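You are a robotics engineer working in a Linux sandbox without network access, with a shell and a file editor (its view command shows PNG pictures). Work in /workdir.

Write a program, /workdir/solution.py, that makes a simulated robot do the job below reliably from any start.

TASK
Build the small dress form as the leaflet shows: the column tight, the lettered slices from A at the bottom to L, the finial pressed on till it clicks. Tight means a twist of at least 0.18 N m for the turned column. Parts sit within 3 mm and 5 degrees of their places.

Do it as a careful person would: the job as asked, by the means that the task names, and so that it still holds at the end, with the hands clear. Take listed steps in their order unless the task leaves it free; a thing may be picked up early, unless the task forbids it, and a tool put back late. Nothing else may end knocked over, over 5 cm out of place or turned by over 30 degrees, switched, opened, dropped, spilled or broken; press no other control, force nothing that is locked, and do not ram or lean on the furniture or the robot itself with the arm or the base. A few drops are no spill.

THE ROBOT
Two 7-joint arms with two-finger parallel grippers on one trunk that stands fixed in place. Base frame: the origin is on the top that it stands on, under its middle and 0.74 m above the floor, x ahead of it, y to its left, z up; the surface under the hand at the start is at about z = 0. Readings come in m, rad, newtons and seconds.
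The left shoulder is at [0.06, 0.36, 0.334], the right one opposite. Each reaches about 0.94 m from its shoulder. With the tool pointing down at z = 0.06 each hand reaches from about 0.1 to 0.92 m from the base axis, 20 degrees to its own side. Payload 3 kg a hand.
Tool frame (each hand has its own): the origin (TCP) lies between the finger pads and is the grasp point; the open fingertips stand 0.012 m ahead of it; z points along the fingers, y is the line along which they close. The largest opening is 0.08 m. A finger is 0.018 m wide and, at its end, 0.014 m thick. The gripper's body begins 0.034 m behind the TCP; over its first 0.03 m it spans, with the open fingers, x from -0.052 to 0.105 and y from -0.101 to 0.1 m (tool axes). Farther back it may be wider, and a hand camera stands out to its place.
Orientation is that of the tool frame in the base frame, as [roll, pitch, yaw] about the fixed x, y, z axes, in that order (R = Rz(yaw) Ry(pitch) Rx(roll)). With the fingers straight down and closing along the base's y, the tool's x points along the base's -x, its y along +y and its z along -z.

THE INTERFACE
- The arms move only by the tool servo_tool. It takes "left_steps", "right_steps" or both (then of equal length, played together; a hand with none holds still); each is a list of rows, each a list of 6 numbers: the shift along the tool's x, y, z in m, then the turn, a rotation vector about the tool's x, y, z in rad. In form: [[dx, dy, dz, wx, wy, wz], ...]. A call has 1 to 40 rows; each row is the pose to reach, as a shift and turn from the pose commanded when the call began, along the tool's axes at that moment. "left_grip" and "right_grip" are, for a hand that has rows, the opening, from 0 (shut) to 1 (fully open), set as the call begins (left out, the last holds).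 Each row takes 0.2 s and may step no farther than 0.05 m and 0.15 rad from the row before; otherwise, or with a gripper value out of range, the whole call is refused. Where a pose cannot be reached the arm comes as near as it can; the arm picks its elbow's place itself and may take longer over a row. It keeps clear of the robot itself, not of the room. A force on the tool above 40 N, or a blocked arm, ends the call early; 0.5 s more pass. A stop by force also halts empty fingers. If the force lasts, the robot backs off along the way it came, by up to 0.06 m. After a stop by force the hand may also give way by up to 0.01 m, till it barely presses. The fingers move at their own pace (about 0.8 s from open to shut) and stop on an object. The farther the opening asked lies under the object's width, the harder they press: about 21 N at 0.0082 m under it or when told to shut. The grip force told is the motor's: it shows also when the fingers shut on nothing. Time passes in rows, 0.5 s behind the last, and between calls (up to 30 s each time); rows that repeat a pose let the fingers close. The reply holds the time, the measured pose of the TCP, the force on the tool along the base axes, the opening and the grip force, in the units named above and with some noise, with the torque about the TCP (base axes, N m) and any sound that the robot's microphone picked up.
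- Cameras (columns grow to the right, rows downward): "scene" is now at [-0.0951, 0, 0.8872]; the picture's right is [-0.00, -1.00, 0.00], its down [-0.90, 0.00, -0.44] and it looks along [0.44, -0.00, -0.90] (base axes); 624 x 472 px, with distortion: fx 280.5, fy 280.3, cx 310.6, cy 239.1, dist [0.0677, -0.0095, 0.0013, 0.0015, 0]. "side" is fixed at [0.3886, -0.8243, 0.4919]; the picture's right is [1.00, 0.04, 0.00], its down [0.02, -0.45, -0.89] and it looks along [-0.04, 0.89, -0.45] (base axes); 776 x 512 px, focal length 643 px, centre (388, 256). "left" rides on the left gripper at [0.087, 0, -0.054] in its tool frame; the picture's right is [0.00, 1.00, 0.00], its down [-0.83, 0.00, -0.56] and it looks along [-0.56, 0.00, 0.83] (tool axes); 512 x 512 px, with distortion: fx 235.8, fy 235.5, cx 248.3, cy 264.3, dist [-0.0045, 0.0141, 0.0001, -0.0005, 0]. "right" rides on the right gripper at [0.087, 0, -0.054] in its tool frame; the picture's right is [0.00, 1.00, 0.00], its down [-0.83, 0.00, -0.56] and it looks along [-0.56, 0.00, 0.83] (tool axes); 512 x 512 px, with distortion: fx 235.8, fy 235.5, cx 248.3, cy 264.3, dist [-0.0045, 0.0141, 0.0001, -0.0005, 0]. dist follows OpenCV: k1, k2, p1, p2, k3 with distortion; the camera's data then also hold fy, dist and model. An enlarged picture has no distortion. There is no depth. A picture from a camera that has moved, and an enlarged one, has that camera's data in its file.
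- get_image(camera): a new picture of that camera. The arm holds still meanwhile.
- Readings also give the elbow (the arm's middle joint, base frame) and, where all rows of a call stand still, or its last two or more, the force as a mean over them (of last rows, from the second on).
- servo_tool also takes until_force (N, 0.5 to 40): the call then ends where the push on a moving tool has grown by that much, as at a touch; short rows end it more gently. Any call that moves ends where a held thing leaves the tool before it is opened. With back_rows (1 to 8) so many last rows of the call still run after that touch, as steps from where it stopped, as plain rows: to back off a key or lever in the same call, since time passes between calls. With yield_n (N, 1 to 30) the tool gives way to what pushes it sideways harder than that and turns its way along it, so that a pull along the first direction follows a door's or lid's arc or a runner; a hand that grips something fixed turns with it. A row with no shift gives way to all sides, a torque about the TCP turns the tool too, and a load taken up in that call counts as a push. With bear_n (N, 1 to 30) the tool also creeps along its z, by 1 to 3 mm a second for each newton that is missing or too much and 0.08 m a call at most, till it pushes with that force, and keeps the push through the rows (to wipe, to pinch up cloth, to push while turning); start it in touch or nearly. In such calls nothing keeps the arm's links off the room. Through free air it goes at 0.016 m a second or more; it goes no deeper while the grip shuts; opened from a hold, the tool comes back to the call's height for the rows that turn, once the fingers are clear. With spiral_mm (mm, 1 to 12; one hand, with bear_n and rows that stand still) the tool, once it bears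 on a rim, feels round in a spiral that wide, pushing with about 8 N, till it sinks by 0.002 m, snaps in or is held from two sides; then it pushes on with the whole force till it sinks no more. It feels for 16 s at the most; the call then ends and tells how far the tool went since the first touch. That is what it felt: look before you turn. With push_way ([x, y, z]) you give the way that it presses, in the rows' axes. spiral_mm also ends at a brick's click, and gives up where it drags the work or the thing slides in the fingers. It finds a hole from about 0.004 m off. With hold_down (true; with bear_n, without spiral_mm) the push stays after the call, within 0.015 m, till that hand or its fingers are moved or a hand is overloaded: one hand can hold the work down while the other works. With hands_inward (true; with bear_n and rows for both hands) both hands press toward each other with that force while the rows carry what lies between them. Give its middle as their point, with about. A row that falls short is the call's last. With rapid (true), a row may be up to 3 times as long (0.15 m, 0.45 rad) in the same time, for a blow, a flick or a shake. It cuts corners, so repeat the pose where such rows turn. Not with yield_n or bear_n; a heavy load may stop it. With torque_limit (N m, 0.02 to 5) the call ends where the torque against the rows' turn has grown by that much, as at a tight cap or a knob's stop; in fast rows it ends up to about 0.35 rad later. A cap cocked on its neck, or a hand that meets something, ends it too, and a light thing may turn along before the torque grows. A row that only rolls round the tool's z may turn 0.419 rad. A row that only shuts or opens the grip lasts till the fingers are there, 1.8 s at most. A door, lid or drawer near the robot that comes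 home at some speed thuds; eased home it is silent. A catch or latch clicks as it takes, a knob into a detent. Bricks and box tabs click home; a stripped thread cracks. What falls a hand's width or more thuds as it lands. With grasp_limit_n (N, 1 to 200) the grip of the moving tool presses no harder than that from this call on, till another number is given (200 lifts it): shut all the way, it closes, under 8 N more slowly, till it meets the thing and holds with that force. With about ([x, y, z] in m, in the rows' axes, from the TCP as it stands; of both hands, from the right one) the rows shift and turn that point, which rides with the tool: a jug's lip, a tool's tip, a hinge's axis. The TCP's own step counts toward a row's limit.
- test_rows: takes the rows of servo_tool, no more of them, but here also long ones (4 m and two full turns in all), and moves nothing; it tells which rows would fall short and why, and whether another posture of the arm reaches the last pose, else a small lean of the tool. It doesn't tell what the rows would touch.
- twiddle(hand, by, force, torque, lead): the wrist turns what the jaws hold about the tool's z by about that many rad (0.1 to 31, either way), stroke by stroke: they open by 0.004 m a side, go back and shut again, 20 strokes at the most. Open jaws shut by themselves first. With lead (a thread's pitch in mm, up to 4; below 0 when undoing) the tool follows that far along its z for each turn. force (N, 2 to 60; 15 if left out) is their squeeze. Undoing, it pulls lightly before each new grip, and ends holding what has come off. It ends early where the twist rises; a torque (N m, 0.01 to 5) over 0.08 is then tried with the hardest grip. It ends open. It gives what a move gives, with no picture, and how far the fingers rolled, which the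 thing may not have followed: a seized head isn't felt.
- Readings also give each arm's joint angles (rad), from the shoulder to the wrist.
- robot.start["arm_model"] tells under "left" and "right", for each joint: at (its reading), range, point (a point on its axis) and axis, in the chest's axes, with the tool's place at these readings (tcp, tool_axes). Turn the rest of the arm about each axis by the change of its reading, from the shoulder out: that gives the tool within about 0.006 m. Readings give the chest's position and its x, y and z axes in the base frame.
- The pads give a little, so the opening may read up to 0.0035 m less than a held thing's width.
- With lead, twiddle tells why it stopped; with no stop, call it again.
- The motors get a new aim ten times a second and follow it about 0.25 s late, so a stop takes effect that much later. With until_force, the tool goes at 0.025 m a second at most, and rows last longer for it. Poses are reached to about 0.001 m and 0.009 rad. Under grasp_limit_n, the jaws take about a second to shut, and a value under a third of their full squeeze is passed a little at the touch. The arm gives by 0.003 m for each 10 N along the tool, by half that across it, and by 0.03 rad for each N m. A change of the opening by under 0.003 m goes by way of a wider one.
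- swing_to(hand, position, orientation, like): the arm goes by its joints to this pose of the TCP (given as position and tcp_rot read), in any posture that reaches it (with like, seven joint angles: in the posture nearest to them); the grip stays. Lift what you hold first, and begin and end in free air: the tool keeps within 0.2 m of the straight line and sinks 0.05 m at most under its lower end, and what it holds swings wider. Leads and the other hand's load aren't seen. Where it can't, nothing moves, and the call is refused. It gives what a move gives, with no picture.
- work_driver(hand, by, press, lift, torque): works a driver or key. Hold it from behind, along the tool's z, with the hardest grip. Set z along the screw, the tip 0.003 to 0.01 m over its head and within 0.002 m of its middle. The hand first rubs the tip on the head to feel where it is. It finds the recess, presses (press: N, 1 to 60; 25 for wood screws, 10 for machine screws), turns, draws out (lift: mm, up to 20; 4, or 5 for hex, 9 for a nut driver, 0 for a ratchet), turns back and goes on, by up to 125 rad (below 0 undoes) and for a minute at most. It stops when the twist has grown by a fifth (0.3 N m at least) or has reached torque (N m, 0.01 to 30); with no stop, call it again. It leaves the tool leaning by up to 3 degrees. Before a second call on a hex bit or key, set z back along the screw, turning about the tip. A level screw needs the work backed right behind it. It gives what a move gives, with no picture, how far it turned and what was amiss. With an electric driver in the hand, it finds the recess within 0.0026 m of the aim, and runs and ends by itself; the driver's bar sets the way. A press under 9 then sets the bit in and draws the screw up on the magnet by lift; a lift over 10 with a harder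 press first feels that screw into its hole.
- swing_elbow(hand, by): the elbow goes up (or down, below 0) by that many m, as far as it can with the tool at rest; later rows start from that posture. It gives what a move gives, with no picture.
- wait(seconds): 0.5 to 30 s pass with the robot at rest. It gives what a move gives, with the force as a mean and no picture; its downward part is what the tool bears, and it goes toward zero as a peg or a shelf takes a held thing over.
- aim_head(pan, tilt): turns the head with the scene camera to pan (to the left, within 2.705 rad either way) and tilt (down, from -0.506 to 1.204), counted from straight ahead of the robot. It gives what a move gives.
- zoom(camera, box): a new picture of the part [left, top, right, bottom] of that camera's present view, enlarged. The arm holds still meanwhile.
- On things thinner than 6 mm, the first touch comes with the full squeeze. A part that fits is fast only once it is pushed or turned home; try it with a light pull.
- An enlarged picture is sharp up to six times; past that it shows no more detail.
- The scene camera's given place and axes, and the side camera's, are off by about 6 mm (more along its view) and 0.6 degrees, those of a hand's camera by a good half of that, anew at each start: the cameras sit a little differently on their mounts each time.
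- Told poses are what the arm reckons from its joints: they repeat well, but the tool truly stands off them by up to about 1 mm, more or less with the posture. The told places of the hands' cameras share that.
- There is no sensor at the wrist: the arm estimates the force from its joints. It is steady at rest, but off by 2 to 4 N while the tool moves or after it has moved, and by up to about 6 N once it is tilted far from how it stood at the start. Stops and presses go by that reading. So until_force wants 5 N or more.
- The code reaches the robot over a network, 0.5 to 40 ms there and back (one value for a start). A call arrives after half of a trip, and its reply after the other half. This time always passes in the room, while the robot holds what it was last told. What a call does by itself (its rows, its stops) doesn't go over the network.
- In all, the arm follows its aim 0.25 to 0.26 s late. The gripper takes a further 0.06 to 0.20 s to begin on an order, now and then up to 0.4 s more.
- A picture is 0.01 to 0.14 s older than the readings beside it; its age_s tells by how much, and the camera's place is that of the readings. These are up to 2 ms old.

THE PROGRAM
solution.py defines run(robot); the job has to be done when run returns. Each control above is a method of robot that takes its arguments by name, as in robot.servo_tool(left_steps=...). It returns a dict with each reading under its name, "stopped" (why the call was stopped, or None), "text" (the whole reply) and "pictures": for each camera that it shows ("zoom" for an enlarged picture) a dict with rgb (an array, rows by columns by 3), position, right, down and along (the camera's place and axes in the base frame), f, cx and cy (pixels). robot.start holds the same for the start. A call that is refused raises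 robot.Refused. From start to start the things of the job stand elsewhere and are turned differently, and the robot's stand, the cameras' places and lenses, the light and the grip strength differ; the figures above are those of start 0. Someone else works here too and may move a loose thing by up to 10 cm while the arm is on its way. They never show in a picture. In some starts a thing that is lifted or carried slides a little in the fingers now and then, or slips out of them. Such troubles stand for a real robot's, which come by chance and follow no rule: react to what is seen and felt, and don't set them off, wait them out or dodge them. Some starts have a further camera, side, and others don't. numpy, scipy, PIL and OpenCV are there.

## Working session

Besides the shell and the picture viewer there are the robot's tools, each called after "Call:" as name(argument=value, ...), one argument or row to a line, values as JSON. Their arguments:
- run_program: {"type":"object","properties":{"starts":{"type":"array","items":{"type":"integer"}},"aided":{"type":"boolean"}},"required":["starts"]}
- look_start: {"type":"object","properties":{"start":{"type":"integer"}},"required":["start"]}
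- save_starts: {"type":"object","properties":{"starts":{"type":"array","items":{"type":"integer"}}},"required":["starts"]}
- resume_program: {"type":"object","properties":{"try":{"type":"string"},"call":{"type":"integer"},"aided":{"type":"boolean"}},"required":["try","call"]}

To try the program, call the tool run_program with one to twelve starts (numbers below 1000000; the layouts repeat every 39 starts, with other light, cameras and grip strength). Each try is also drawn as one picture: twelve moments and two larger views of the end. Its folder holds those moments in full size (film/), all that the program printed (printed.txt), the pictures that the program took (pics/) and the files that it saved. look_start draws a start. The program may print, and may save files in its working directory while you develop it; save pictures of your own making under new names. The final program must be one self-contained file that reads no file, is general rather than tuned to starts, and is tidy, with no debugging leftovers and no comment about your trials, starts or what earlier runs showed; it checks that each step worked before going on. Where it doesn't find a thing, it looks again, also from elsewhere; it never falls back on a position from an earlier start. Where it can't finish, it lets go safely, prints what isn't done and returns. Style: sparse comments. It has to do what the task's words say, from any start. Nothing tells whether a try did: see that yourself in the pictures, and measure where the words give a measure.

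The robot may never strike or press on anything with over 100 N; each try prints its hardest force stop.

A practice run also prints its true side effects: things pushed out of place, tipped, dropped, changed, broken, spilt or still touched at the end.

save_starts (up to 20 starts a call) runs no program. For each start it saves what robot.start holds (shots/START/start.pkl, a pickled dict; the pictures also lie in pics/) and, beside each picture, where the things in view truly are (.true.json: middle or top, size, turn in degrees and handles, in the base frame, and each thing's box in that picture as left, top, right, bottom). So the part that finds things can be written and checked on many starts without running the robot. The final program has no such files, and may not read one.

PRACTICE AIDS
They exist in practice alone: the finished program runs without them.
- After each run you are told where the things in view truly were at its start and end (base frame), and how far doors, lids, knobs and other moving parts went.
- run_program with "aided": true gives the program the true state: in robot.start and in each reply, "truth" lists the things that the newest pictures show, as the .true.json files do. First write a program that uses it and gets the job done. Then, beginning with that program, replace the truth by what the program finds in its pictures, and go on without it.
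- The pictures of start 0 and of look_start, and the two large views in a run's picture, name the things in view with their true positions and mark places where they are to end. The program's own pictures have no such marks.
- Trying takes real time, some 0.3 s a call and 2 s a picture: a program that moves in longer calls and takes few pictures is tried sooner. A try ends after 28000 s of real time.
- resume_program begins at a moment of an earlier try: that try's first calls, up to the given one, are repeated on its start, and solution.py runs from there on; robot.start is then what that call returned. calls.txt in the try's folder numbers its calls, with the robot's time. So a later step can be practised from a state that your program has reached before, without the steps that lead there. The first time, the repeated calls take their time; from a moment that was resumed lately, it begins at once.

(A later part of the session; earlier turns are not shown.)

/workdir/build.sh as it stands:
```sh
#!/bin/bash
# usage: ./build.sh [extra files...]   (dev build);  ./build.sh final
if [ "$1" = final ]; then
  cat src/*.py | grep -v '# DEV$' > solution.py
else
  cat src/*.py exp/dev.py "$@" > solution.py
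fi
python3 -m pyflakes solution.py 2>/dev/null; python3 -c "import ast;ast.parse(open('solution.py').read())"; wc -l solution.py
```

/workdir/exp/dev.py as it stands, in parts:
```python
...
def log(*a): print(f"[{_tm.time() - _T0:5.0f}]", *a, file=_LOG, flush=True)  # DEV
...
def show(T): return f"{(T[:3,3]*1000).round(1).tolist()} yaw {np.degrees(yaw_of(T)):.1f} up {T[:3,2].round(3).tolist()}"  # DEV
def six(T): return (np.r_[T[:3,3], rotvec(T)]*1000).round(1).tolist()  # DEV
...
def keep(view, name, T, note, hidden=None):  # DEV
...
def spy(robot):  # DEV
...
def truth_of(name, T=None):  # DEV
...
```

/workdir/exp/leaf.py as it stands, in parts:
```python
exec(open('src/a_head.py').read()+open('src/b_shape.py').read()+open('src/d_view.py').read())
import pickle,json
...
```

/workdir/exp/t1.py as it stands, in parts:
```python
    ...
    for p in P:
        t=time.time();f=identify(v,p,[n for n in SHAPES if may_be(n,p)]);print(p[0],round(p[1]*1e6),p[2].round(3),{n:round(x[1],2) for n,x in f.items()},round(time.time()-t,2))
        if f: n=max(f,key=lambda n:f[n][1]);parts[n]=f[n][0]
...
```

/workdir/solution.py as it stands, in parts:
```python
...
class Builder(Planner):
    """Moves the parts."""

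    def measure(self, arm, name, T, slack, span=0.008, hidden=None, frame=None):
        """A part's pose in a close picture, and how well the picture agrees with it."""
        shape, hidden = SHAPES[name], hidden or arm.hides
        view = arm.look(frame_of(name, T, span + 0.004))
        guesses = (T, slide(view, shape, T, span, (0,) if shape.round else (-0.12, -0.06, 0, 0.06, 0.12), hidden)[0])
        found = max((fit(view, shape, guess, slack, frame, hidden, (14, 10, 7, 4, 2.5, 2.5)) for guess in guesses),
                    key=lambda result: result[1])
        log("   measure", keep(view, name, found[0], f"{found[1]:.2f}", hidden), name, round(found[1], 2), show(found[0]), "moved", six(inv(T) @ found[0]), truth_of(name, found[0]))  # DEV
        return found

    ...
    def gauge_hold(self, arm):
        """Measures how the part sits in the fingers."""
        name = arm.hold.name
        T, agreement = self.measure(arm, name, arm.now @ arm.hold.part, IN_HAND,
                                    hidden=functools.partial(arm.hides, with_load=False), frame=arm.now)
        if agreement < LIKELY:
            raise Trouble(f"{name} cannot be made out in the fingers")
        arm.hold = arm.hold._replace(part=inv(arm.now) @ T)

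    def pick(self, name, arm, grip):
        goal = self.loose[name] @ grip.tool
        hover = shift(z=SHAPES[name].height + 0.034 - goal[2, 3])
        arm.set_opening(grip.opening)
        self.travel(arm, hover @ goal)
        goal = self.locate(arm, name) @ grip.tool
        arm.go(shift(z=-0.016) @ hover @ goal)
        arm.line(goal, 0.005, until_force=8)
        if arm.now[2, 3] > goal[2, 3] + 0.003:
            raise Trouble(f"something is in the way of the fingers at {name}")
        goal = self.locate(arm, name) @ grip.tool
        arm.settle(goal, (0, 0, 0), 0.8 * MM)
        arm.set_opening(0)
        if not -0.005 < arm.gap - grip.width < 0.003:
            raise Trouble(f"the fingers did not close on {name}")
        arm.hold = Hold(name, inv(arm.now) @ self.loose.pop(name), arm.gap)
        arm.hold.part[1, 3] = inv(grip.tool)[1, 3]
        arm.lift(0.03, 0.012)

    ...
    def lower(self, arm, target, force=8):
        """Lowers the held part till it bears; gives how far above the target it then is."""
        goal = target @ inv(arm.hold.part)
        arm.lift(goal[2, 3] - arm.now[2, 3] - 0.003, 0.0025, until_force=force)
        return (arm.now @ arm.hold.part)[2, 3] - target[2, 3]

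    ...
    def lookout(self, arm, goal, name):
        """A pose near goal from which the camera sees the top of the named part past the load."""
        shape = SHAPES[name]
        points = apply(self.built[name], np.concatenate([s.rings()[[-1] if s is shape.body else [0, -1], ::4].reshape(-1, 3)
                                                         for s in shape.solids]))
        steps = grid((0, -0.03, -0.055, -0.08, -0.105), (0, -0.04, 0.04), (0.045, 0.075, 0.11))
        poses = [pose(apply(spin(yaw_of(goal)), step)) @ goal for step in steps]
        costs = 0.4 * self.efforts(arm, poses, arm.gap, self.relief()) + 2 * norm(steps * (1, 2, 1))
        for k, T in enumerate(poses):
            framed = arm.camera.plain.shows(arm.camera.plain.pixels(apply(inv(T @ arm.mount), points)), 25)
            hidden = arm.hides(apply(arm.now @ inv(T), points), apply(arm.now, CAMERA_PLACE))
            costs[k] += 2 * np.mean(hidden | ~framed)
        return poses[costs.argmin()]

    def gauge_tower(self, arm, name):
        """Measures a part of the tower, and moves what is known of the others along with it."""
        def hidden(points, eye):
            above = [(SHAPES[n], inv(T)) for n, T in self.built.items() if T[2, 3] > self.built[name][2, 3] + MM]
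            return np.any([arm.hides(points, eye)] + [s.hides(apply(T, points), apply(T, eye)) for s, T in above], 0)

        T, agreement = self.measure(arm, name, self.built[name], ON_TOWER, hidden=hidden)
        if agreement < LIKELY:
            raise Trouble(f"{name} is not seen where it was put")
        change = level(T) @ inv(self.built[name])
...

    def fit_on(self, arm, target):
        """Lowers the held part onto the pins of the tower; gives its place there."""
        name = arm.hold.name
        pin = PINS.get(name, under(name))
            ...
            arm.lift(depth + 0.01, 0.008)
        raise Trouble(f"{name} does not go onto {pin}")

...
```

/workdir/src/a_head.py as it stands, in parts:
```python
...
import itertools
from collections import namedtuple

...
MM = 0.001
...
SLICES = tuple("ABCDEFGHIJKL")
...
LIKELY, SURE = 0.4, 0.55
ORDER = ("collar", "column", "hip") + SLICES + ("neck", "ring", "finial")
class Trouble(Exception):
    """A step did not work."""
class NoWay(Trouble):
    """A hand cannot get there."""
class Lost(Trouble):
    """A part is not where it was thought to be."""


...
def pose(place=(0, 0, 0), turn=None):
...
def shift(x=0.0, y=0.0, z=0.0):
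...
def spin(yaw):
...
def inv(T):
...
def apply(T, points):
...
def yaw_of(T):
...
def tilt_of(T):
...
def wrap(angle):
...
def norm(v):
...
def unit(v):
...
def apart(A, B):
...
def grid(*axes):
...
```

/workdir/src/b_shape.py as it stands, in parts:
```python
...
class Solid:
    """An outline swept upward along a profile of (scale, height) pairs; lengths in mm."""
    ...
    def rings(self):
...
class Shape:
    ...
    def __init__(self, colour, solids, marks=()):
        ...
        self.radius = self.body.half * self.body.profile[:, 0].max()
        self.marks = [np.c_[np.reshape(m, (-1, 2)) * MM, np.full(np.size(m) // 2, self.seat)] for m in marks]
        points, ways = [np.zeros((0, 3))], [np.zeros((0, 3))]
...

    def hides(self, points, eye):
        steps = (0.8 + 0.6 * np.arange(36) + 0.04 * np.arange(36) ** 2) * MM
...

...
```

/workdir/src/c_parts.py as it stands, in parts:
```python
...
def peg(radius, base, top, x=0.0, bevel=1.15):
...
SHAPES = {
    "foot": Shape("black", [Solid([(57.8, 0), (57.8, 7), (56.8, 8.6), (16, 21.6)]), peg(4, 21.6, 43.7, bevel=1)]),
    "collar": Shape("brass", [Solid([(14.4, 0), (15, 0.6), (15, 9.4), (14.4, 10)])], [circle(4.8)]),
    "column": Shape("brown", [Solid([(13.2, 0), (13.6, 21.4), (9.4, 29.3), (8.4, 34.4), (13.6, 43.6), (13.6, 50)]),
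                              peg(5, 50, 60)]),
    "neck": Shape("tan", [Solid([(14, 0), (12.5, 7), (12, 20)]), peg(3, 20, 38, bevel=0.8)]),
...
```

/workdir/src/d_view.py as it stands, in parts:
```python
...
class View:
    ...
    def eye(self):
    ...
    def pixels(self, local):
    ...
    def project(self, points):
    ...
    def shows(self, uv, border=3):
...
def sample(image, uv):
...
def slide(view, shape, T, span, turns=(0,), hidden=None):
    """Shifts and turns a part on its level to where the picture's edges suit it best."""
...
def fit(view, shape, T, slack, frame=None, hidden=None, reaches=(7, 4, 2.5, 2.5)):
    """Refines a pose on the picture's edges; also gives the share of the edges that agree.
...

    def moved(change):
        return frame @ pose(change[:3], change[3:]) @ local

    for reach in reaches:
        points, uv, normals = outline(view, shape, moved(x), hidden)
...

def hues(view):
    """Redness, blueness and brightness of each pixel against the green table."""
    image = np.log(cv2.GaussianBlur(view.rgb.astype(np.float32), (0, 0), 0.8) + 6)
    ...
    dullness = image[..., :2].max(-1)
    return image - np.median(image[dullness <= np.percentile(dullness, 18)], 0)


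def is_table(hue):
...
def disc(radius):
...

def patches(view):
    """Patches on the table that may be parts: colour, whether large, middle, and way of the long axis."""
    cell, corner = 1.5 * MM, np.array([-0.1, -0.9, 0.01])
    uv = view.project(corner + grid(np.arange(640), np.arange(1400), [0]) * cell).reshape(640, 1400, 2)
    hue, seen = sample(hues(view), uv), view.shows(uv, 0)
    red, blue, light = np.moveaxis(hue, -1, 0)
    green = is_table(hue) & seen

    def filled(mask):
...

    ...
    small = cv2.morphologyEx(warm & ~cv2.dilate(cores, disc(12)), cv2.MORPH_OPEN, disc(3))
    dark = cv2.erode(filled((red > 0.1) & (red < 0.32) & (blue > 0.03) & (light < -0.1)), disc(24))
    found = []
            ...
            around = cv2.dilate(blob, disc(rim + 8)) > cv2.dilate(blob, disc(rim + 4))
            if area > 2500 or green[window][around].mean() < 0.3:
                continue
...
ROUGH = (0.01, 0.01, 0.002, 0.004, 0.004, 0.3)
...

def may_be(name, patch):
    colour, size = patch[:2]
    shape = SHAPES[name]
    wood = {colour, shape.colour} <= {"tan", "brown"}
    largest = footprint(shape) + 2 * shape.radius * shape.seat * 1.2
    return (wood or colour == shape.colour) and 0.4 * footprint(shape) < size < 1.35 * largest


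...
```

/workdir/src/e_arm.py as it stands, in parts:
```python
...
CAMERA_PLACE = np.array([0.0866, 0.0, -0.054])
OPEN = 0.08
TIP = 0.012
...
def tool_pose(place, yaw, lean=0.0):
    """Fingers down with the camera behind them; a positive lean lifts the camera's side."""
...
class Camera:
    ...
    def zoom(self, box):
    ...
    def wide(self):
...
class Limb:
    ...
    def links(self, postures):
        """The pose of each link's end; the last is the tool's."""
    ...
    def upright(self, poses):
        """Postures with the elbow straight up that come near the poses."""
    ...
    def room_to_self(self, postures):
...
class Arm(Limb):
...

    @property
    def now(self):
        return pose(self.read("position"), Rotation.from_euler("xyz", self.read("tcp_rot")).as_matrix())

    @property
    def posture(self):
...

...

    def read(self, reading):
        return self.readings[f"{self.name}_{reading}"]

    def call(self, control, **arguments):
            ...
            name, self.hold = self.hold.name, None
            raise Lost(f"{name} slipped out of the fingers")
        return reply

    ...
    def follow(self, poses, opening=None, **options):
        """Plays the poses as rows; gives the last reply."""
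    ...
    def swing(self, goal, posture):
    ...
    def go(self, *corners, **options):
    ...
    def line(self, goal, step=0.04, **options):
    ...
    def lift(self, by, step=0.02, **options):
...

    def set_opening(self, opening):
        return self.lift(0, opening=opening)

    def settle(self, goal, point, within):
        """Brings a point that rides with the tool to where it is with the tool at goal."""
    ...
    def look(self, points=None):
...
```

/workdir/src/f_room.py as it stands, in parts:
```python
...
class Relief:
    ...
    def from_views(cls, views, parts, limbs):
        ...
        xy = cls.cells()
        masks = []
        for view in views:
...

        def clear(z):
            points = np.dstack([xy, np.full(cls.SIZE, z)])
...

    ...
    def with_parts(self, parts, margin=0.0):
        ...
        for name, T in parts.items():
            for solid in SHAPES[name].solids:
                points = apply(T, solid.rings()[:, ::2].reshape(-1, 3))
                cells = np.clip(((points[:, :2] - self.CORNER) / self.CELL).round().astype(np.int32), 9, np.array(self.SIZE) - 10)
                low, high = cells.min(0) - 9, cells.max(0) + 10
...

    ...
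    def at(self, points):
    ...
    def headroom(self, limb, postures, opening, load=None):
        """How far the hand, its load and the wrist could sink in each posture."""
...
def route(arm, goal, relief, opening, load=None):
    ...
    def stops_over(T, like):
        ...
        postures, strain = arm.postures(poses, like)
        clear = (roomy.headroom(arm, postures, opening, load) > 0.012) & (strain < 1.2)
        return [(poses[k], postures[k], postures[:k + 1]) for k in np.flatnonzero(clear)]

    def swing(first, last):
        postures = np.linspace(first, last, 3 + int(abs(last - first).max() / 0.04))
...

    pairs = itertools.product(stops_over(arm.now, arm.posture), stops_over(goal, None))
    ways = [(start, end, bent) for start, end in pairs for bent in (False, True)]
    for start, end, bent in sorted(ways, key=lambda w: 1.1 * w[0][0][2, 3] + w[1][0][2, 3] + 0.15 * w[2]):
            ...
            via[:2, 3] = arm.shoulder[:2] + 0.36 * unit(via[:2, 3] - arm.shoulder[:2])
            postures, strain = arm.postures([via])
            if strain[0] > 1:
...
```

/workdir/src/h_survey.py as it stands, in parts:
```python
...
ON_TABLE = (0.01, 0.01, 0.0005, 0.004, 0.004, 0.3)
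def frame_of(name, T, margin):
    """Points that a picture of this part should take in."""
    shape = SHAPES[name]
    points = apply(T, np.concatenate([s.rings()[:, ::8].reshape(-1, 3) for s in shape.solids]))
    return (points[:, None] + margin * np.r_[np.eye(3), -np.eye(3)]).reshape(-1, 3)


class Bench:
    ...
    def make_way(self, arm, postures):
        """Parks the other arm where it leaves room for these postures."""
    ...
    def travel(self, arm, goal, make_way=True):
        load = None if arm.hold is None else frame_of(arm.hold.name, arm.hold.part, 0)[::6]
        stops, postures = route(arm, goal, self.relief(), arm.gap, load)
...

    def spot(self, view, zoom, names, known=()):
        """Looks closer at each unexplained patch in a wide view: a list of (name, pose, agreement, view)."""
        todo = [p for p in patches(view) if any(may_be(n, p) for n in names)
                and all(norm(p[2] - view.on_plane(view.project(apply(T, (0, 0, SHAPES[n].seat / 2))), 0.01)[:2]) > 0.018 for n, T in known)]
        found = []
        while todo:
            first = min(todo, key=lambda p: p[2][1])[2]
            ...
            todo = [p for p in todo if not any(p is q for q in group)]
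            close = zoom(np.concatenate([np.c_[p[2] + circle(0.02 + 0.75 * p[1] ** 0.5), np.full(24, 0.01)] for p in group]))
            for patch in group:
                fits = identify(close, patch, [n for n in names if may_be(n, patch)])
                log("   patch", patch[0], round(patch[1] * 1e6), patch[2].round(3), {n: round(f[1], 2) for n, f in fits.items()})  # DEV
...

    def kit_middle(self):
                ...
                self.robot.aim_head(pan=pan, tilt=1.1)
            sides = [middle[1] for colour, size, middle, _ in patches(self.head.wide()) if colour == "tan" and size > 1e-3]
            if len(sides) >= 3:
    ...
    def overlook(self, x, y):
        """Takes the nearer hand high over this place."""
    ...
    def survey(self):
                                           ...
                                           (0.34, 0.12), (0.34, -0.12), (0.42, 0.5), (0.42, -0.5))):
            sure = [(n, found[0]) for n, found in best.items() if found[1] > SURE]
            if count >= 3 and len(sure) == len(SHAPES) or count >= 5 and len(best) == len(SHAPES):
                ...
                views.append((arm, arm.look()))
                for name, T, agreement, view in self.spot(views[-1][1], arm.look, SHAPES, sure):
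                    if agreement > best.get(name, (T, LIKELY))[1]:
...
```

```bash
cd /workdir; python3 - <<'EOF'
s=open('src/c_parts.py').read()
s=s.replace("[Solid([(57.8, 0), (57.8, 7), (56.8, 8.6), (16, 21.6)]), peg(4, 21.6, 43.7, bevel=1)]),","[Solid([(57.8, 0), (57.8, 7), (56.8, 8.6), (43.2, 12.9), (29.6, 17.3), (16, 21.6)]),\n                            peg(4, 21.6, 43.7, bevel=1)]),")
open('src/c_parts.py','w').write(s)

s=open('src/b_shape.py').read()
s=s.replace('''        self.marks = [np.c_''','''        self.points = np.concatenate([s.rings()[:, :-1:4].reshape(-1, 3) for s in solids])
        self.marks = [np.c_''')
s=s.replace('''    def hides(self, points, eye):''','''    def resting(self, place, turn):
        """The pose, so turned, with the middle over place and the lowest point on its level."""
        x, y, _ = apply(turn, (0, 0, self.seat / 2))
        return pose(np.subtract(place, (x, y, apply(turn, self.points)[:, 2].min()))) @ turn

    def hides(self, points, eye):''')
open('src/b_shape.py','w').write(s)

s=open('src/d_view.py').read()
s=s.replace('''def hues(view):
    """Redness, blueness and brightness of each pixel against the green table."""''','''def search(view, shape, guesses, span, slack, frame=None, hidden=None):
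    """The best fit that any of the rough guesses leads to."""
    small_turns = (0,) if shape.round else (-0.12, -0.06, 0, 0.06, 0.12) if len(guesses) < 9 else (-0.1, 0.1)
    slid = sorted((slide(view, shape, T, span, small_turns, hidden) for T in guesses), key=lambda guess: -guess[1])[:10]
    starts = [slide(view, shape, T, span / 4, small_turns, hidden)[0] if span > 0.015 else T for T, _ in slid]
    return max((fit(view, shape, T, slack, frame, hidden, (14, 10, 7, 4, 2.5, 2.5)) for T in [guesses[0]] + starts),
               key=lambda result: result[1])


def hues(view, known):
    """Redness, blueness and brightness of each pixel against the green table; known parts count as table."""''')
s=s.replace('''    return image - np.median(image[dullness <= np.percentile(dullness, 18)], 0)
''','''    image -= np.median(image[dullness <= np.percentile(dullness, 18)], 0)
    for name, T in known.items():
        for solid in SHAPES[name].solids:
            uv = view.project(apply(T, solid.rings().reshape(-1, 3)))
            hull = cv2.convexHull(np.clip(uv, -2000, 2000).round().astype(np.int32))
            cv2.fillPoly(image, [hull], (0, 0, 0))
            cv2.polylines(image, [hull], True, (0, 0, 0), 5)
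    return image
''')
s=s.replace('''def patches(view):
    """Patches on the table that may be parts: colour, whether large, middle, and way of the long axis."""''','''def patches(view, known):
    """Patches on the table that may be further parts: colour, area, middle, and way of the long axis."""''')
s=s.replace("sample(hues(view), uv)","sample(hues(view, known), uv)")
s=s.replace('''    green = is_table(hue) & seen
''','''    black = (red > 0.1) & (red < 0.32) & (blue > 0.03) & (light < -0.1)
    green = is_table(hue) & seen
''')
s=s.replace("filled((red > 0.1) & (red < 0.32) & (blue > 0.03) & (light < -0.1))","filled(black)")
s=s.replace("green[window][around].mean() < 0.3:","(green[window] | black[window] & (mask is not dark))[around].mean() < 0.3:")
open('src/d_view.py','w').write(s)

s=open('src/f_room.py').read()
a=s.index("        masks = []"); b=s.index("        def clear(z)")
s=s[:a]+'''        masks = [cv2.morphologyEx(is_table(hues(view, parts)).astype(np.uint8), cv2.MORPH_OPEN, disc(2)) for view in views]
        masks = [cv2.morphologyEx(mask, cv2.MORPH_CLOSE, disc(2)) for mask in masks]

'''+s[b:]
s=s.replace('''            for solid in SHAPES[name].solids:
                points = apply(T, solid.rings()[:, ::2].reshape(-1, 3))
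''','''            for band in SHAPES[name].bands:
                points = apply(T, band)
''')
a=s.index("        clear = (roomy.headroom(arm, postures")
b=s.index("    def swing(first")
s=s[:a]+'''        clear = (roomy.headroom(arm, postures, opening, load) > 0.012) & np.logical_and.accumulate(strain < 1.2)
        return [(poses[k], postures[k], postures[:k + 1]) for k in np.flatnonzero(clear)]

'''+s[b:]
a=s.index("    ways = [(start, end, bent)"); b=s.index("            postures, strain = arm.postures([via])")
s=s[:a]+'''    ways = [(start, end, bend) for start, end in pairs for bend in (0, 0.5, 0.9, 0.1)]
    for start, end, bend in sorted(ways, key=lambda w: 1.1 * w[0][0][2, 3] + w[1][0][2, 3] + 0.15 * bool(w[2])):
        stops = [start[:2], end[:2]]
        if bend:
            via = arm.links((start[1] + bend * (end[1] - start[1]))[None])[0, 6]
            via[:2, 3] = arm.shoulder[:2] + 0.36 * unit(via[:2, 3] - arm.shoulder[:2])
            via[2, 3] = max(start[0][2, 3], end[0][2, 3])
'''+s[b:]
open('src/f_room.py','w').write(s)

s=open('src/b_shape.py').read()
s=s.replace('''        self.marks = [np.c_''','''        self.bands = [np.r_[a, b][::2] for s in solids for a, b in zip(s.rings(), s.rings()[1:])]
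        self.marks = [np.c_''')
open('src/b_shape.py','w').write(s)

s=open('src/h_survey.py').read()
s=s.replace('''    shape = SHAPES[name]
    points = apply(T, np.concatenate([s.rings()[:, ::8].reshape(-1, 3) for s in shape.solids]))
    return (points[:, None] + margin''','''    return (apply(T, SHAPES[name].points)[:, None] + margin''')
s=s.replace("frame_of(arm.hold.name, arm.hold.part, 0)[::6]","apply(arm.hold.part, SHAPES[arm.hold.name].points)")
a=s.index("        todo = [p for p in patches(view)"); b=s.index("        found = []\n        while todo")
s=s[:a]+"        todo = [p for p in patches(view, known) if any(may_be(n, p) for n in SHAPES)]\n"+s[b:]
s=s.replace("def spot(self, view, zoom, names, known=()):","def spot(self, arm, view, known):").replace("close = zoom(","close = arm.look(").replace("for n in names if may_be","for n in SHAPES if may_be")
s=s.replace("self.spot(views[-1][1], arm.look, SHAPES, sure)","self.spot(arm, views[-1][1], sure)")
s=s.replace("sure = [(n, found[0]) for n, found in best.items() if found[1] > SURE]","sure = {n: found[0] for n, found in best.items() if found[1] > SURE}")
s=s.replace("patches(self.head.wide())","patches(self.head.wide(), {})")
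open('src/h_survey.py','w').write(s)
EOF
cat > src/g_grips.py <<'EOF'
# ---------------------------------------------------------------- grips

# tool is the hand's pose in the part's frame; only a firm grip will do for fitting the part on.
Grip = namedtuple("Grip", "tool width opening cost firm")
# part is the part's pose in the tool frame.
Hold = namedtuple("Hold", "name part width")
# For the round parts: the fingertips' height over the bottom, and the width there, in mm.
PINCHES = {"collar": (2, 30), "column": (37.5, 27.2), "neck": (7.5, 24.8), "ring": (1.5, 27), "finial": (2, 17)}
AROUND = np.arange(16) * np.pi / 8


def make_grip(tool, width, cost, firm):
    return Grip(tool, width * MM, min(width * MM + 0.014, OPEN), cost, firm)


def tip_depth(lean):
    return TIP * np.cos(lean) + 0.009 * abs(np.sin(lean))


@functools.lru_cache(None)
def upright_grips(name):
    shape = SHAPES[name]
    body = shape.body
    if shape.round:
        pinches = [((0, 0), AROUND, *PINCHES[name], 0)]
    else:
        top, lengthwise = shape.seat / MM + 0.7, (np.pi / 2, -np.pi / 2)
        pinches = [((0, (body.back - body.front) / 2), (0, np.pi), tip, body.front + body.back, cost)
                   for tip, cost in ((2, 0), (6.5, 1.5))]
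        if body.half <= 35:
            pinches.append(((0, 0), lengthwise, 2, 2 * body.half, 1))
        if name == "L":
            pinches.append(((0, 0), AROUND, top, 10, 4))
        else:
            pinches += [((0.75, 0), lengthwise, top, 37.4, 3), ((15, 0), AROUND, top, 9, 5)]
    leans = (0, 0.2, -0.2, 0.4, -0.4, 0.6) + (0.8, -0.6) * (name == "column")
    return [make_grip(tool_pose(np.r_[middle, tip] * MM + (0, 0, tip_depth(lean)), yaw, lean), width, cost + 2 * abs(lean),
                      cost < 2 and (lean == 0 or name not in ("column", "finial")))
            for middle, yaws, tip, width, cost in pinches for yaw in yaws for lean in leans]


def toppled(T):
    return tilt_of(T) > 0.8


def grips(name, T):
    """The ways to take a part that lies at T."""
    if not toppled(T):
        return upright_grips(name)
    if name not in PINCHES:
        return []
    shape = SHAPES[name]
    x, y, z = apply(T, (0, 0, min(shape.seat / 2, 0.008 if name == "finial" else 0.014)))
    lowest, heading = apply(T, shape.points)[:, 2].min(), np.arctan2(T[1, 2], T[0, 2])
    return [make_grip(inv(T) @ tool_pose((x, y, max(z, lowest + 0.002 + tip_depth(lean))), heading + yaw, lean),
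                      PINCHES[name][1], 1, False)
            for yaw, lean in ((0, 0.78), (0, 0.6), (np.pi, -0.48), (np.pi, -0.3), (np.pi, 0))]


EOF
cat > src/i_plan.py <<'EOF'
# ---------------------------------------------------------------- planning

Plan = namedtuple("Plan", "cost arm grip target final")
# The part whose pin another part goes onto, where that is not the part right under it.
PINS = {"column": "foot", "finial": "neck"}


def under(name):
    return (("foot",) + ORDER)[ORDER.index(name)]


class Planner(Bench):
    """Chooses the arm and the grip for each part."""

    def __init__(self, robot):
        super().__init__(robot)
        self.failed = []

    @property
    def ready_arms(self):
        return [arm for arm in self.arms if arm.calibrated]

    def tower(self, name):
        """The parts up to the named one, as they stand or will stand."""
        parts = dict(self.built)
        for n in ORDER[:ORDER.index(name) + 1]:
            parts.setdefault(n, parts[under(n)] @ shift(z=SHAPES[under(n)].seat))
        return parts

    def efforts(self, arm, poses, openings, relief):
        """How awkward each pose is for this arm; infinite where it cannot be taken from above."""
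        poses, other = np.array(poses), self.other(arm)
        openings = np.broadcast_to(openings, len(poses))
        postures, strain = arm.postures(poses)
        strain = np.maximum(strain, arm.postures(shift(z=0.045) @ poses)[1])
        room = np.minimum(arm.room(postures, other, other.upright(other.parks)).max(1) - 0.01, arm.room_to_self(postures))
        costs = np.where((strain < 1) & (room > 0), strain + 0.5 * (room < 0.02), np.inf)
        for margin, penalty in ((0.004, np.inf), (0.008, 0.6), (0.016, 0.3)):
            widened = relief.widened(margin)
            for opening in set(openings[np.isfinite(costs)]):
                rows = np.flatnonzero(np.isfinite(costs) & (openings == opening))
                costs[rows[widened.headroom(arm, postures[rows], opening) < 0]] += penalty
        for failed_arm, T in self.failed:
            alike = (norm(poses[:, :3, 3] - T[:3, 3]) < 0.025) & (abs(poses - T).max((1, 2)) < 0.1)
            costs[alike & (failed_arm is arm)] += 1.5
        return costs

    def pick_efforts(self, arm, choice, T, relief):
        if not choice:
            return np.array([np.inf])
        return self.efforts(arm, [T @ g.tool for g in choice], [g.opening for g in choice], relief) + [g.cost for g in choice]

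    def targets(self, name):
        """The poses that a part may take on the tower, each with a cost."""
        seat = self.tower(name)[name]
        if name in SLICES:
            return [(seat, 0.0)]
        turned = [seat @ spin(yaw) for yaw in AROUND]
        costs = np.zeros(len(turned))
        if name == "hip":
            # The hip plate sets the way that all slices face.
            for arm, height in itertools.product(self.ready_arms, (0.03, 0.18)):
                costs += np.minimum(self.efforts(arm, [T @ tool_pose((0, 0, height), 0) for T in turned], 0.07, self.ground), 3)
            costs = (costs + np.roll(costs, len(costs) // 2)) / 2
        return list(zip(turned, costs - costs.min()))

    def best_move(self, name, targets, final):
        """The easiest way to take a part from where it lies to one of the targets."""
        relief = self.relief([name])
        there = self.relief([name], {}) if final else relief
        choice = [g for g in grips(name, self.loose[name]) if g.firm or not final]
        best = Plan(np.inf, None, None, None, final)
        for arm in self.ready_arms:
            costs = self.pick_efforts(arm, choice, self.loose[name], relief)
            for k in np.argsort(costs)[:8 if final else 4]:
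                if costs[k] + min(cost for _, cost in targets) >= best.cost:
                    break
                poses = np.array([T @ choice[k].tool for T in [self.loose[name]] + [T for T, _ in targets]])
                rolls = arm.upright(poses)[:, 6]
                totals = (costs[k] + self.efforts(arm, poses[1:], choice[k].opening, there)
                          + 0.05 * abs(rolls[1:] - rolls[0]) + [cost for _, cost in targets])
                if totals.min() < best.cost:
                    best = Plan(totals.min(), arm, choice[k], targets[totals.argmin()][0], final)
        return best

    def resting_places(self, name, near):
        """Free places on the table, each with a cost, from which the part can go onto the tower in its turn."""
        tower = self.tower(name)
        relief = self.relief([name], tower)
        spots = grid(np.arange(0.15, 0.6, 0.015), tower["foot"][1, 3] + np.arange(-0.7, 0.7, 0.015), [0])
        spots = spots[relief.widened(SHAPES[name].radius + 0.012).at(spots) == 0]
        spread = []
        for spot in spots[np.argsort(norm(spots - near))]:
            if len(spread) < 40 and all(norm(spot - s) > 0.04 + 0.1 * norm(spot - near) for s in spread):
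                spread.append(spot)
        places = [pose(spot) @ spin(yaw) for spot in spread for yaw in AROUND[::2]]
        grip, costs = upright_grips(name)[0], np.full(len(places), np.inf)
        for arm in self.ready_arms:
            if places and arm.postures([tower[name] @ spin(yaw) @ grip.tool for yaw in (0, np.pi)])[1].min() < 1:
                one = self.efforts(arm, [T @ grip.tool for T in places], grip.opening, relief).reshape(-1, 8)
                both = np.sort([one, np.roll(one, 4, 1)], 0)
                costs = np.minimum(costs, (both[0] + np.minimum(both[1], 1)).ravel())
        if not np.isfinite(costs).any():
            raise NoWay(f"there is no free place for {name}")
        return [(T, cost + norm(T[:3, 3] - near)) for T, cost in zip(places, costs) if np.isfinite(cost)]

    def detour(self, name):
        """A move to a better place on the table. A toppled part is let go nearly upright."""
        places = self.resting_places(name, self.loose[name][:3, 3])
        if toppled(self.loose[name]):
            tilts = (0, 0.15, -0.15) if name == "column" else (0.2, -0.2, 0.4, -0.4)
            places = [(SHAPES[name].resting(T[:3, 3], spin(yaw_of(T)) @ pose(turn=(0, tilt, 0))), cost + 3 * abs(tilt))
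                      for T, cost in places for tilt in tilts]
        return self.best_move(name, places, False)

    def plan(self, name):
        plan = self.best_move(name, self.targets(name), True)
        if plan.cost > 2.5:
            detour = self.detour(name)
            plan = detour if detour.cost + 2 < plan.cost else plan
        if plan.arm is None:
            raise NoWay(f"no hand can get at {name}")
        return plan

    def hemmed_in(self, name):
        """Whether the tower will be in the way of every good grip when this part's turn comes."""
        T = self.loose[name]
        now, later = (min(self.pick_efforts(arm, grips(name, T), T, self.relief([name], built)).min() for arm in self.ready_arms)
                      for built in (self.built, self.tower(name)))
        return later > now + 1.5


EOF
cat > src/j_build.py <<'EOF'
# ---------------------------------------------------------------- keeping track

ON_TOWER = (0.005, 0.005, 0.002, 0.006, 0.006, 0.1)
IN_HAND = (0.004, 0.0006, 0.003, 0.01, 0.06, 0.05)
ANYHOW = (0.02, 0.02, 0.008, 0.2, 0.2, 0.3)


def level(T):
    return pose(T[:3, 3]) @ spin(yaw_of(T))


def lies_flat(T):
    return tilt_of(T) < 0.05 and T[2, 3] < 0.004


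def attitudes(name):
    """Turns in which a fallen part may come to rest."""
    if SHAPES[name].round:
        return [np.eye(4)] + [spin(yaw) @ pose(turn=(0, tilt, 0)) for tilt, every in ((0.3, 3), (np.pi / 2, 1))
                              for yaw in AROUND[::every]]
    tilts = ((0, 0), (0.25, 0), (-0.25, 0), (0, 0.25), (0, -0.25), (2.9, 0), (-2.9, 0))
    return [spin(yaw) @ pose(turn=(x, y, 0)) for x, y in tilts for yaw in AROUND]


class Tracker(Planner):
    """Measures the parts closely, and finds again what has moved or fallen."""

    def __init__(self, robot):
        super().__init__(robot)
        self.missing = {}
        self.checked = set()
        self.tower_in_doubt = False

    def screen(self, arm, names):
        """Tells which points the hand and the named parts of the tower hide."""
        parts = [(SHAPES[n], inv(self.built[n])) for n in names]
        return lambda points, eye: np.any([arm.hides(points, eye)]
                                          + [s.hides(apply(T, points), apply(T, eye)) for s, T in parts], 0)

    def measure(self, arm, name, guesses, slack, span=0.008, hidden=None, frame=None):
        """A part's pose in a close picture, and how well the picture agrees with it."""
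        view = arm.look(np.concatenate([frame_of(name, T, span + 0.004) for T in guesses]))
        found = search(view, SHAPES[name], guesses, span, slack, frame, hidden or arm.hides)
        log("   measure", keep(view, name, found[0], f"{found[1]:.2f}", hidden or arm.hides), name, round(found[1], 2), show(found[0]), "moved", six(inv(guesses[0]) @ found[0]), truth_of(name, found[0]))  # DEV
        return found

    def note(self, name, T):
        """Records where a loose part lies; a round one is turned so that its y axis is level."""
        if lies_flat(T):
            T = level(T)
        elif SHAPES[name].round:
            T = T @ spin(np.arctan2(T[2, 1], T[2, 0]))
        self.loose[name] = T

    def lose(self, name, near):
        self.loose.pop(name, None)
        self.checked.discard(name)
        self.missing[name] = np.array(near)

    def locate(self, arm, name):
        before = self.loose[name]
        T, agreement = self.measure(arm, name, [before], ON_TABLE if lies_flat(before) else ANYHOW, 0.012)
        if agreement < LIKELY:
            raise Lost(name, before[:3, 3])
        self.note(name, T)
        distance, angle = apart(before, self.loose[name])
        if distance > 0.012 or angle > 0.2:
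            raise Trouble(f"{name} lies otherwise than thought")
        return self.loose[name]

    def gauge_hold(self, arm):
        """Measures how the part sits in the fingers."""
        name, hidden = arm.hold.name, functools.partial(arm.hides, with_load=False)
        slid = [pose((x, 0, z), (0, turn, 0)) for x, z, turn in grid((0,), (0, 0.004, -0.004), (0, 0.15, -0.15, 0.3, -0.3))]
        for changes, enough in ((slid[:1], SURE), (slid, LIKELY)):
            guesses = [arm.now @ change @ arm.hold.part for change in changes]
            T, agreement = self.measure(arm, name, guesses, IN_HAND, 0.01, hidden, arm.now)
            if agreement > enough:
                arm.hold = arm.hold._replace(part=inv(arm.now) @ T)
                return
        raise Trouble(f"{name} cannot be made out in the fingers")

    def gauge_tower(self, arm, name):
        """Measures a part of the tower, and moves what is known of the others along with it."""
        above = [n for n in self.built if self.built[n][2, 3] > self.built[name][2, 3] + MM]
        T, agreement = self.measure(arm, name, [self.built[name]], ON_TOWER, hidden=self.screen(arm, above))
        if agreement < LIKELY:
            self.tower_in_doubt = True
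            raise Trouble(f"{name} is not seen where it was put")
        self.move_tower(name, T)

    def move_tower(self, name, T):
        change = level(T) @ inv(self.built[name])
        self.built = {n: change @ part for n, part in self.built.items()}

    def find_tower(self):
        """Finds the top of the tower again; parts that are no longer on it count as missing."""
        for name in reversed(list(self.built)):
            T, shape = self.built[name], SHAPES[name]
            steps = (0, -0.04, 0.04, -0.08, 0.08) if shape.round else (0,)
            guesses = [shift(x, y) @ T @ spin(yaw) for x, y, yaw in grid(steps, steps, (0,) if shape.round else AROUND)]
            for side in (0.08, -0.08, 0.2):
                arm = self.overlook(T[0, 3] + 0.04, T[1, 3] + side)
                found, agreement = self.measure(arm, name, guesses, ROUGH, 0.022)
                if agreement > (SURE + LIKELY) / 2:
                    self.move_tower(name, found)
                    self.tower_in_doubt = False
                    self.checked.clear()
                    return
            if name == "foot":
                raise Trouble("the foot is not found")
            self.lose(name, self.built.pop(name)[:3, 3])

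    def find(self, name):
        """Looks for a missing part, from ever farther around where it was last."""
        near, shape = self.missing[name], SHAPES[name]
        top = max(self.built, key=lambda n: self.built[n][2, 3])
        known = {n: T for n, T in {**self.loose, **self.built}.items() if n != "foot"}
        best = (None, LIKELY)
        for count, (x, side) in enumerate(((0.42, 0), (0.42, 0.2), (0.42, -0.2), (0.54, 0.1), (0.54, -0.1),
                                           (0.34, 0), (0.42, 0.5), (0.42, -0.5), (0.42, 0.9), (0.42, -0.9))):
            with contextlib.suppress(NoWay):
                arm = self.overlook(x, near[1] + side)
                places = [np.r_[middle, 0] for colour, _, middle, _ in patches(arm.look(), known)
                          if alike(colour, shape.colour) and self.ground.at(middle) < 0.015]
                places = sorted(places, key=lambda place: norm(place - near))[:3]
                if norm((near - self.built[top][:3, 3])[:2]) < 0.1:
                    places.append(apply(self.built[top], (0, 0, (SHAPES[top].seat + SHAPES[top].height) / 2)))
                for place in places:
                    found = self.make_out(arm, name, place)
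                    if found[1] > best[1] and all(apart(found[0], T)[0] > 0.007 for T in known.values()):
                        best = found
                    if best[1] > SURE:
                        break
            if best[1] > SURE or best[0] is not None and count >= 2:
                self.note(name, best[0])
                del self.missing[name]
                return
        raise Trouble(f"{name} is not found")

    def make_out(self, arm, name, place):
        """Fits a part near a place: lying flat if that will do, else in any attitude."""
        guesses = [SHAPES[name].resting(place, turn) for turn in attitudes(name)]
        hidden = self.screen(arm, [n for n in self.built if n != "foot"])
        flat = self.measure(arm, name, [T for T in guesses if tilt_of(T) < 0.01], ROUGH, 0.024, hidden)
        if flat[1] > SURE + 0.1:
            return flat
        other = self.measure(arm, name, guesses, ANYHOW, 0.024)
        return other if other[1] > flat[1] + 0.04 else flat


# ---------------------------------------------------------------- building

PITCH = 1.25 * MM
TIGHT = 0.24


class Builder(Tracker):
    """Moves the parts."""

    def pick(self, name, arm, grip):
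        goal = self.loose[name] @ grip.tool
        hover = shift(z=frame_of(name, self.loose[name], 0.034)[:, 2].max() - goal[2, 3])
        arm.set_opening(grip.opening)
        self.travel(arm, hover @ goal)
        goal = self.locate(arm, name) @ grip.tool
        try:
            arm.go(shift(z=-0.016) @ hover @ goal)
            arm.line(goal, 0.005, until_force=8)
            if arm.now[2, 3] > goal[2, 3] + 0.003:
                raise Trouble(f"something is in the way of the fingers at {name}")
            goal = self.locate(arm, name) @ grip.tool
            arm.settle(goal, (0, 0, 0), MM)
            arm.set_opening(0)
            if not -0.005 < arm.gap - grip.width < 0.003:
                raise Trouble(f"the fingers did not close on {name}")
        except Trouble:
            arm.set_opening(grip.opening)
            arm.line(hover @ goal)
            raise
        part = inv(arm.now) @ self.loose.pop(name)
        part[1, 3] = inv(grip.tool)[1, 3]
        arm.hold = Hold(name, part, arm.gap)
        arm.lift(0.03, 0.012)

    def release(self, arm):
        """Opens the fingers and lifts them clear."""
        hold, arm.hold = arm.hold, None
        clear = frame_of(hold.name, arm.now @ hold.part, 0.028)[:, 2].max()
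        arm.set_opening(min(hold.width + 0.016, OPEN))
        arm.lift(max(clear - arm.now[2, 3], 0.02))

    def lower(self, arm, target, force=8):
        """Lowers the held part till it bears; gives how far above the target it then is."""
        goal = target @ inv(arm.hold.part)
        arm.lift(goal[2, 3] - arm.now[2, 3] - 0.003, 0.0025, until_force=force)
        return (arm.now @ arm.hold.part)[2, 3] - target[2, 3]

    def set_down(self, arm, target):
        name = arm.hold.name
        self.travel(arm, shift(z=0.035) @ target @ inv(arm.hold.part))
        with contextlib.suppress(Trouble):
            self.gauge_hold(arm)
        arm.go(shift(z=0.008) @ target @ inv(arm.hold.part))
        self.lower(arm, target, 6)
        self.release(arm)
        self.loose[name] = shift(*target[:2, 3]) @ spin(yaw_of(target))

    def put_away(self, arm):
        places = self.resting_places(arm.hold.name, arm.now[:3, 3] * (1, 1, 0))
        poses = [T @ inv(arm.hold.part) for T, _ in places]
        costs = self.efforts(arm, shift(z=0.004) @ poses, arm.gap + 0.016, self.relief()) + [cost for _, cost in places]
        if np.isinf(costs.min()):
            raise NoWay(f"{arm.hold.name} cannot be put down")
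        self.failed.append((arm, poses[costs.argmin()]))
        self.set_down(arm, places[costs.argmin()][0])
        self.failed.pop()

    def lookout(self, arm, goal, name):
        """A pose near goal from which the camera sees the top of the named part past the load."""
        shape = SHAPES[name]
        points = apply(self.built[name], shape.points[shape.points[:, 2] >= shape.seat])
        steps = grid((0, -0.03, -0.055, -0.08, -0.105), (0, -0.04, 0.04), (0.045, 0.075, 0.11))
        poses = [pose(apply(spin(yaw_of(goal)), step)) @ goal for step in steps]
        costs = 0.4 * self.efforts(arm, poses, arm.gap, self.relief()) + 2 * norm(steps * (1, 2, 1))
        for k, T in enumerate(poses):
            framed = arm.camera.plain.shows(arm.camera.plain.pixels(apply(inv(T @ arm.mount), points)), 25)
            hidden = arm.hides(apply(arm.now @ inv(T), points), apply(arm.now, CAMERA_PLACE))
            costs[k] += 2 * np.mean(hidden | ~framed)
        return poses[costs.argmin()]

    def fit_on(self, arm, target):
        """Lowers the held part onto the pins of the tower; gives its place there."""
        name = arm.hold.name
        pin = PINS.get(name, under(name))
        for _ in range(3):
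            self.travel(arm, self.lookout(arm, target @ inv(arm.hold.part), pin))
            self.gauge_tower(arm, pin)
            self.gauge_hold(arm)
            seat = self.tower(name)[name]
            target = seat if name in SLICES else pose(seat[:3, 3], target[:3, :3])
            depth = self.built[pin][2, 3] + SHAPES[pin].height - seat[2, 3]
            above = shift(z=depth + 0.003) @ target @ inv(arm.hold.part)
            arm.go(shift(z=0.012) @ above, above)
            arm.settle(above, arm.hold.part[:3, 3], 0.5 * MM)
            left = self.lower(arm, target)
            log("   LEFT", name, round(left * 1000, 1), "of", round(depth * 1000, 1), six(inv(target) @ arm.now @ arm.hold.part))  # DEV
            if left < (depth - 0.004 if name in PINS else 0.002):
                return target
            arm.lift(depth + 0.01, 0.008)
        raise Trouble(f"{name} does not go onto {pin}")

    def stroke_range(self, arm):
        """The rolls, counted from the present one, between which the hand can turn freely."""
        rolls = np.arange(-24, 25) * 0.2
        free = np.isfinite(self.efforts(arm, [arm.now @ spin(roll) for roll in rolls], 0.04, self.relief(built={})))
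        free &= abs(arm.posture[6] + arm.signs[6] * rolls - arm.middle_roll) < 2.2
        runs = ndimage.label(free | (abs(rolls) < 0.3))[0]
        return rolls[runs == runs[24]][[0, -1]]

    def screw(self, arm, target):
        """Runs the column down in long strokes, then tightens it in small steps."""
        hold, arm.hold = arm.hold, None
        first, last = self.stroke_range(arm)
        self.make_way(arm, arm.posture + np.outer((-0.6, 0, 0.6), (-1, 0, 1, 0, -0.5, 0, 0)))
        rolled = 0.0

        def roll(by, step, sink=0.0, **options):
            nonlocal rolled
            rolled += arm.roll(by, step, sink, **options)

        def regrip():
            arm.set_opening(hold.width + 0.012)
            roll(first - rolled, 0.4)
            roll(0.1, 0.1)
            T, agreement = self.measure(arm, "column", [arm.now @ hold.part], ON_TOWER)
            if agreement < LIKELY:
                raise Lost("column", target[:3, 3])
            arm.settle(pose(T[:3, 3] + upright_grips("column")[0].tool[:3, 3]), (0, 0, 0), 0.8 * MM)
            idle = arm.twist
            arm.set_opening(0)
            return idle, T[2, 3] - target[2, 3]

        for _ in range(4 + int(60 / (last - first))):
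            idle, height = regrip()
            roll(last - rolled, 0.4 if height > 1.2 * MM else 0.15, PITCH * (last - rolled) / (2 * np.pi), torque_limit=0.15)
            log("   stroke", round(rolled, 2), "height", round(height * 1000, 1), "twist", round(arm.twist - idle, 2))  # DEV
            if arm.twist - idle < 0.1 or height > 2 * MM:
                continue
            idle, height = regrip()
            for _ in range(10):
                roll(0.1, 0.05)
                if arm.twist - idle > TIGHT:
                    break
            # Bearing down keeps the foot from turning along in the last step.
            arm.lift(-0.002)
            roll(0.25, 0.05)
            arm.lift(0.002)
            log("   tight", round(rolled, 2), "height", round(height * 1000, 1), "twist", round(arm.twist - idle, 2))  # DEV
            if arm.twist - idle > TIGHT and height < 1.5 * MM:
                arm.hold = hold
                return
        raise Trouble("the column does not come tight")

    def press(self, arm, target):
        arm.lift(-0.012, 0.001, until_force=30)

    def mount(self, arm, target):
        name = arm.hold.name
        target = self.fit_on(arm, target)
        if name == "column":
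            self.screw(arm, target)
        if name == "finial":
            self.press(arm, target)
        self.release(arm)
        T, agreement = self.measure(arm, name, [target], ON_TOWER)
        if agreement < LIKELY or T[2, 3] - target[2, 3] > 0.0025:
            raise Lost(name, target[:3, 3])
        self.built[name] = target

    def carry_out(self, name, plan):
        log("PLAN", name, plan.arm.name, round(plan.cost, 1), "grip", plan.grip.cost, "final", plan.final, show(plan.target))  # DEV
        self.failed.append((plan.arm, self.loose[name] @ plan.grip.tool))
        self.pick(name, plan.arm, plan.grip)
        (self.mount if plan.final else self.set_down)(plan.arm, plan.target)
        self.failed.pop()

    def step(self, name):
        """Sets right what went wrong before, then moves one part."""
        for arm in self.arms:
            if arm.hold:
                self.put_away(arm)
        if self.tower_in_doubt:
            return self.find_tower()
        for lost in list(self.missing):
            self.find(lost)
        for later in set(self.loose) - self.checked - {name}:
            self.checked.add(later)
            if self.hemmed_in(later) and (plan := self.detour(later)).arm:
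                return self.carry_out(later, plan)
        return self.carry_out(name, self.plan(name))

    def build(self):
        self.survey()
        self.built["foot"] = level(self.loose.pop("foot"))
        steps = Counter()
        while todo := [name for name in ORDER if name not in self.built]:
            steps[todo[0]] += 1
            try:
                self.step(todo[0])
            except Trouble as trouble:
                log("TROUBLE", type(trouble).__name__, trouble); print("T:", trouble)  # DEV
                if isinstance(trouble, Lost):
                    self.lose(*trouble.args)
                if steps[todo[0]] > 12:
                    raise
        for arm in self.arms:
            self.travel(arm, arm.parks[0])


def run(robot):
    spy(robot)  # DEV
    builder = Builder(robot)
    try:
        builder.build()
    except Trouble as trouble:
        print(trouble)
    print("real", round(_tm.time() - _T0), "cpu", round(_tm.process_time()))  # DEV
EOF
python3 - <<'EOF'
s=open('/workdir/src/e_arm.py').read()
s=s.replace('''            raise Lost(f"{name} slipped out of the fingers")''','''            raise Lost(name, self.now[:3, 3])''')
s=s.replace('''    def read(self, reading):''','''    @property
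    def twist(self):
        return -np.dot(self.read("torque"), self.now[:3, 2])

    def read(self, reading):''')
s=s.replace('''    def set_opening(self''','''    def roll(self, by, step, sink=0.0, **options):
        """Turns the tool about its own axis; gives how far it got."""
        start, before = pose(self.now[:3, 3], self.aim[:3, :3]), self.posture[6]
        shares = np.linspace(0, 1, 2 + int(abs(by) / step))[1:]
        self.follow([start @ shift(z=sink * share) @ spin(by * share) for share in shares], **options)
        roughly = self.signs[6] * (self.posture[6] - before)
        return roughly + wrap(yaw_of(inv(start) @ self.now) - roughly)

    def set_opening(self''')
open('/workdir/src/e_arm.py','w').write(s)
s=open('/workdir/src/a_head.py').read()
s=s.replace("import namedtuple","import Counter, namedtuple").replace('''    """A part is not where it was thought to be."""
''','''    """A part is not where it was thought to be; the arguments are its name and its last place."""

    def __str__(self):
        return f"{self.args[0]} has moved or fallen"
''')
open('/workdir/src/a_head.py','w').write(s)
s=open('/workdir/src/d_view.py').read()
s=s.replace('''def may_be(name''','''def alike(colour, other):
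    return colour == other or {colour, other} == {"tan", "brown"}


def may_be(name''').replace('''    wood = {colour, shape.colour} <= {"tan", "brown"}
''','').replace("(wood or colour == shape.colour) and","alike(colour, shape.colour) and")
s=s.replace('''    def moved(change):
        return frame @ pose(change[:3], change[3:]) @ local
''','''    def moved(change):
        result = frame @ pose(change[:3], change[3:]) @ local
        return result @ spin(-yaw_of(inv(T) @ result)) if shape.round else result
''')
open('/workdir/src/d_view.py','w').write(s)
EOF
./build.sh; python3 exp/plan_test.py runs/006* runs/009*
```

```text
1671 solution.py
006_start0 4 s hip l:4.3(g3.8)->[0.28, -0.02]; F r:1.1(g0.4); L r:1.4(g1.0)
006_start24 4 s C l:5.3(g4.2)->[0.36, 0.16]; D l:1.7(g0.4); G r:1.1(g1.0); L l:1.4(g1.0)
006_start6 5 s column l:2.0(g1.2)->[0.3, 0.62]; hip l:3.4(g3.0)->[0.45, 0.36]; B l:1.1; G l:1.1(g1.0)->[0.42, 0.66]; H r:1.4(g0.8); K l:2.0(g1.2)->[0.15, 0.66]
009_start1 5 s early D r:0.1->[0.42, -0.02]; hip l:3.7(g3.4)->[0.24, 0.14]; B r:3.9(g3.0)->[0.21, 0.04]; G r:2.0(g1.0); L r:2.5(g1.8); neck l:1.3(g1.2)
009_start2 5 s hip l:3.5(g3.0)->[0.42, -0.01]; C l:2.8(g1.2); H l:3.4(g1.8); K r:3.1(g3.0)->[0.18, 0.2]; L r:2.2(g1.8); neck l:1.2(g1.2)
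009_start3 3 s C r:2.3(g1.2)
```

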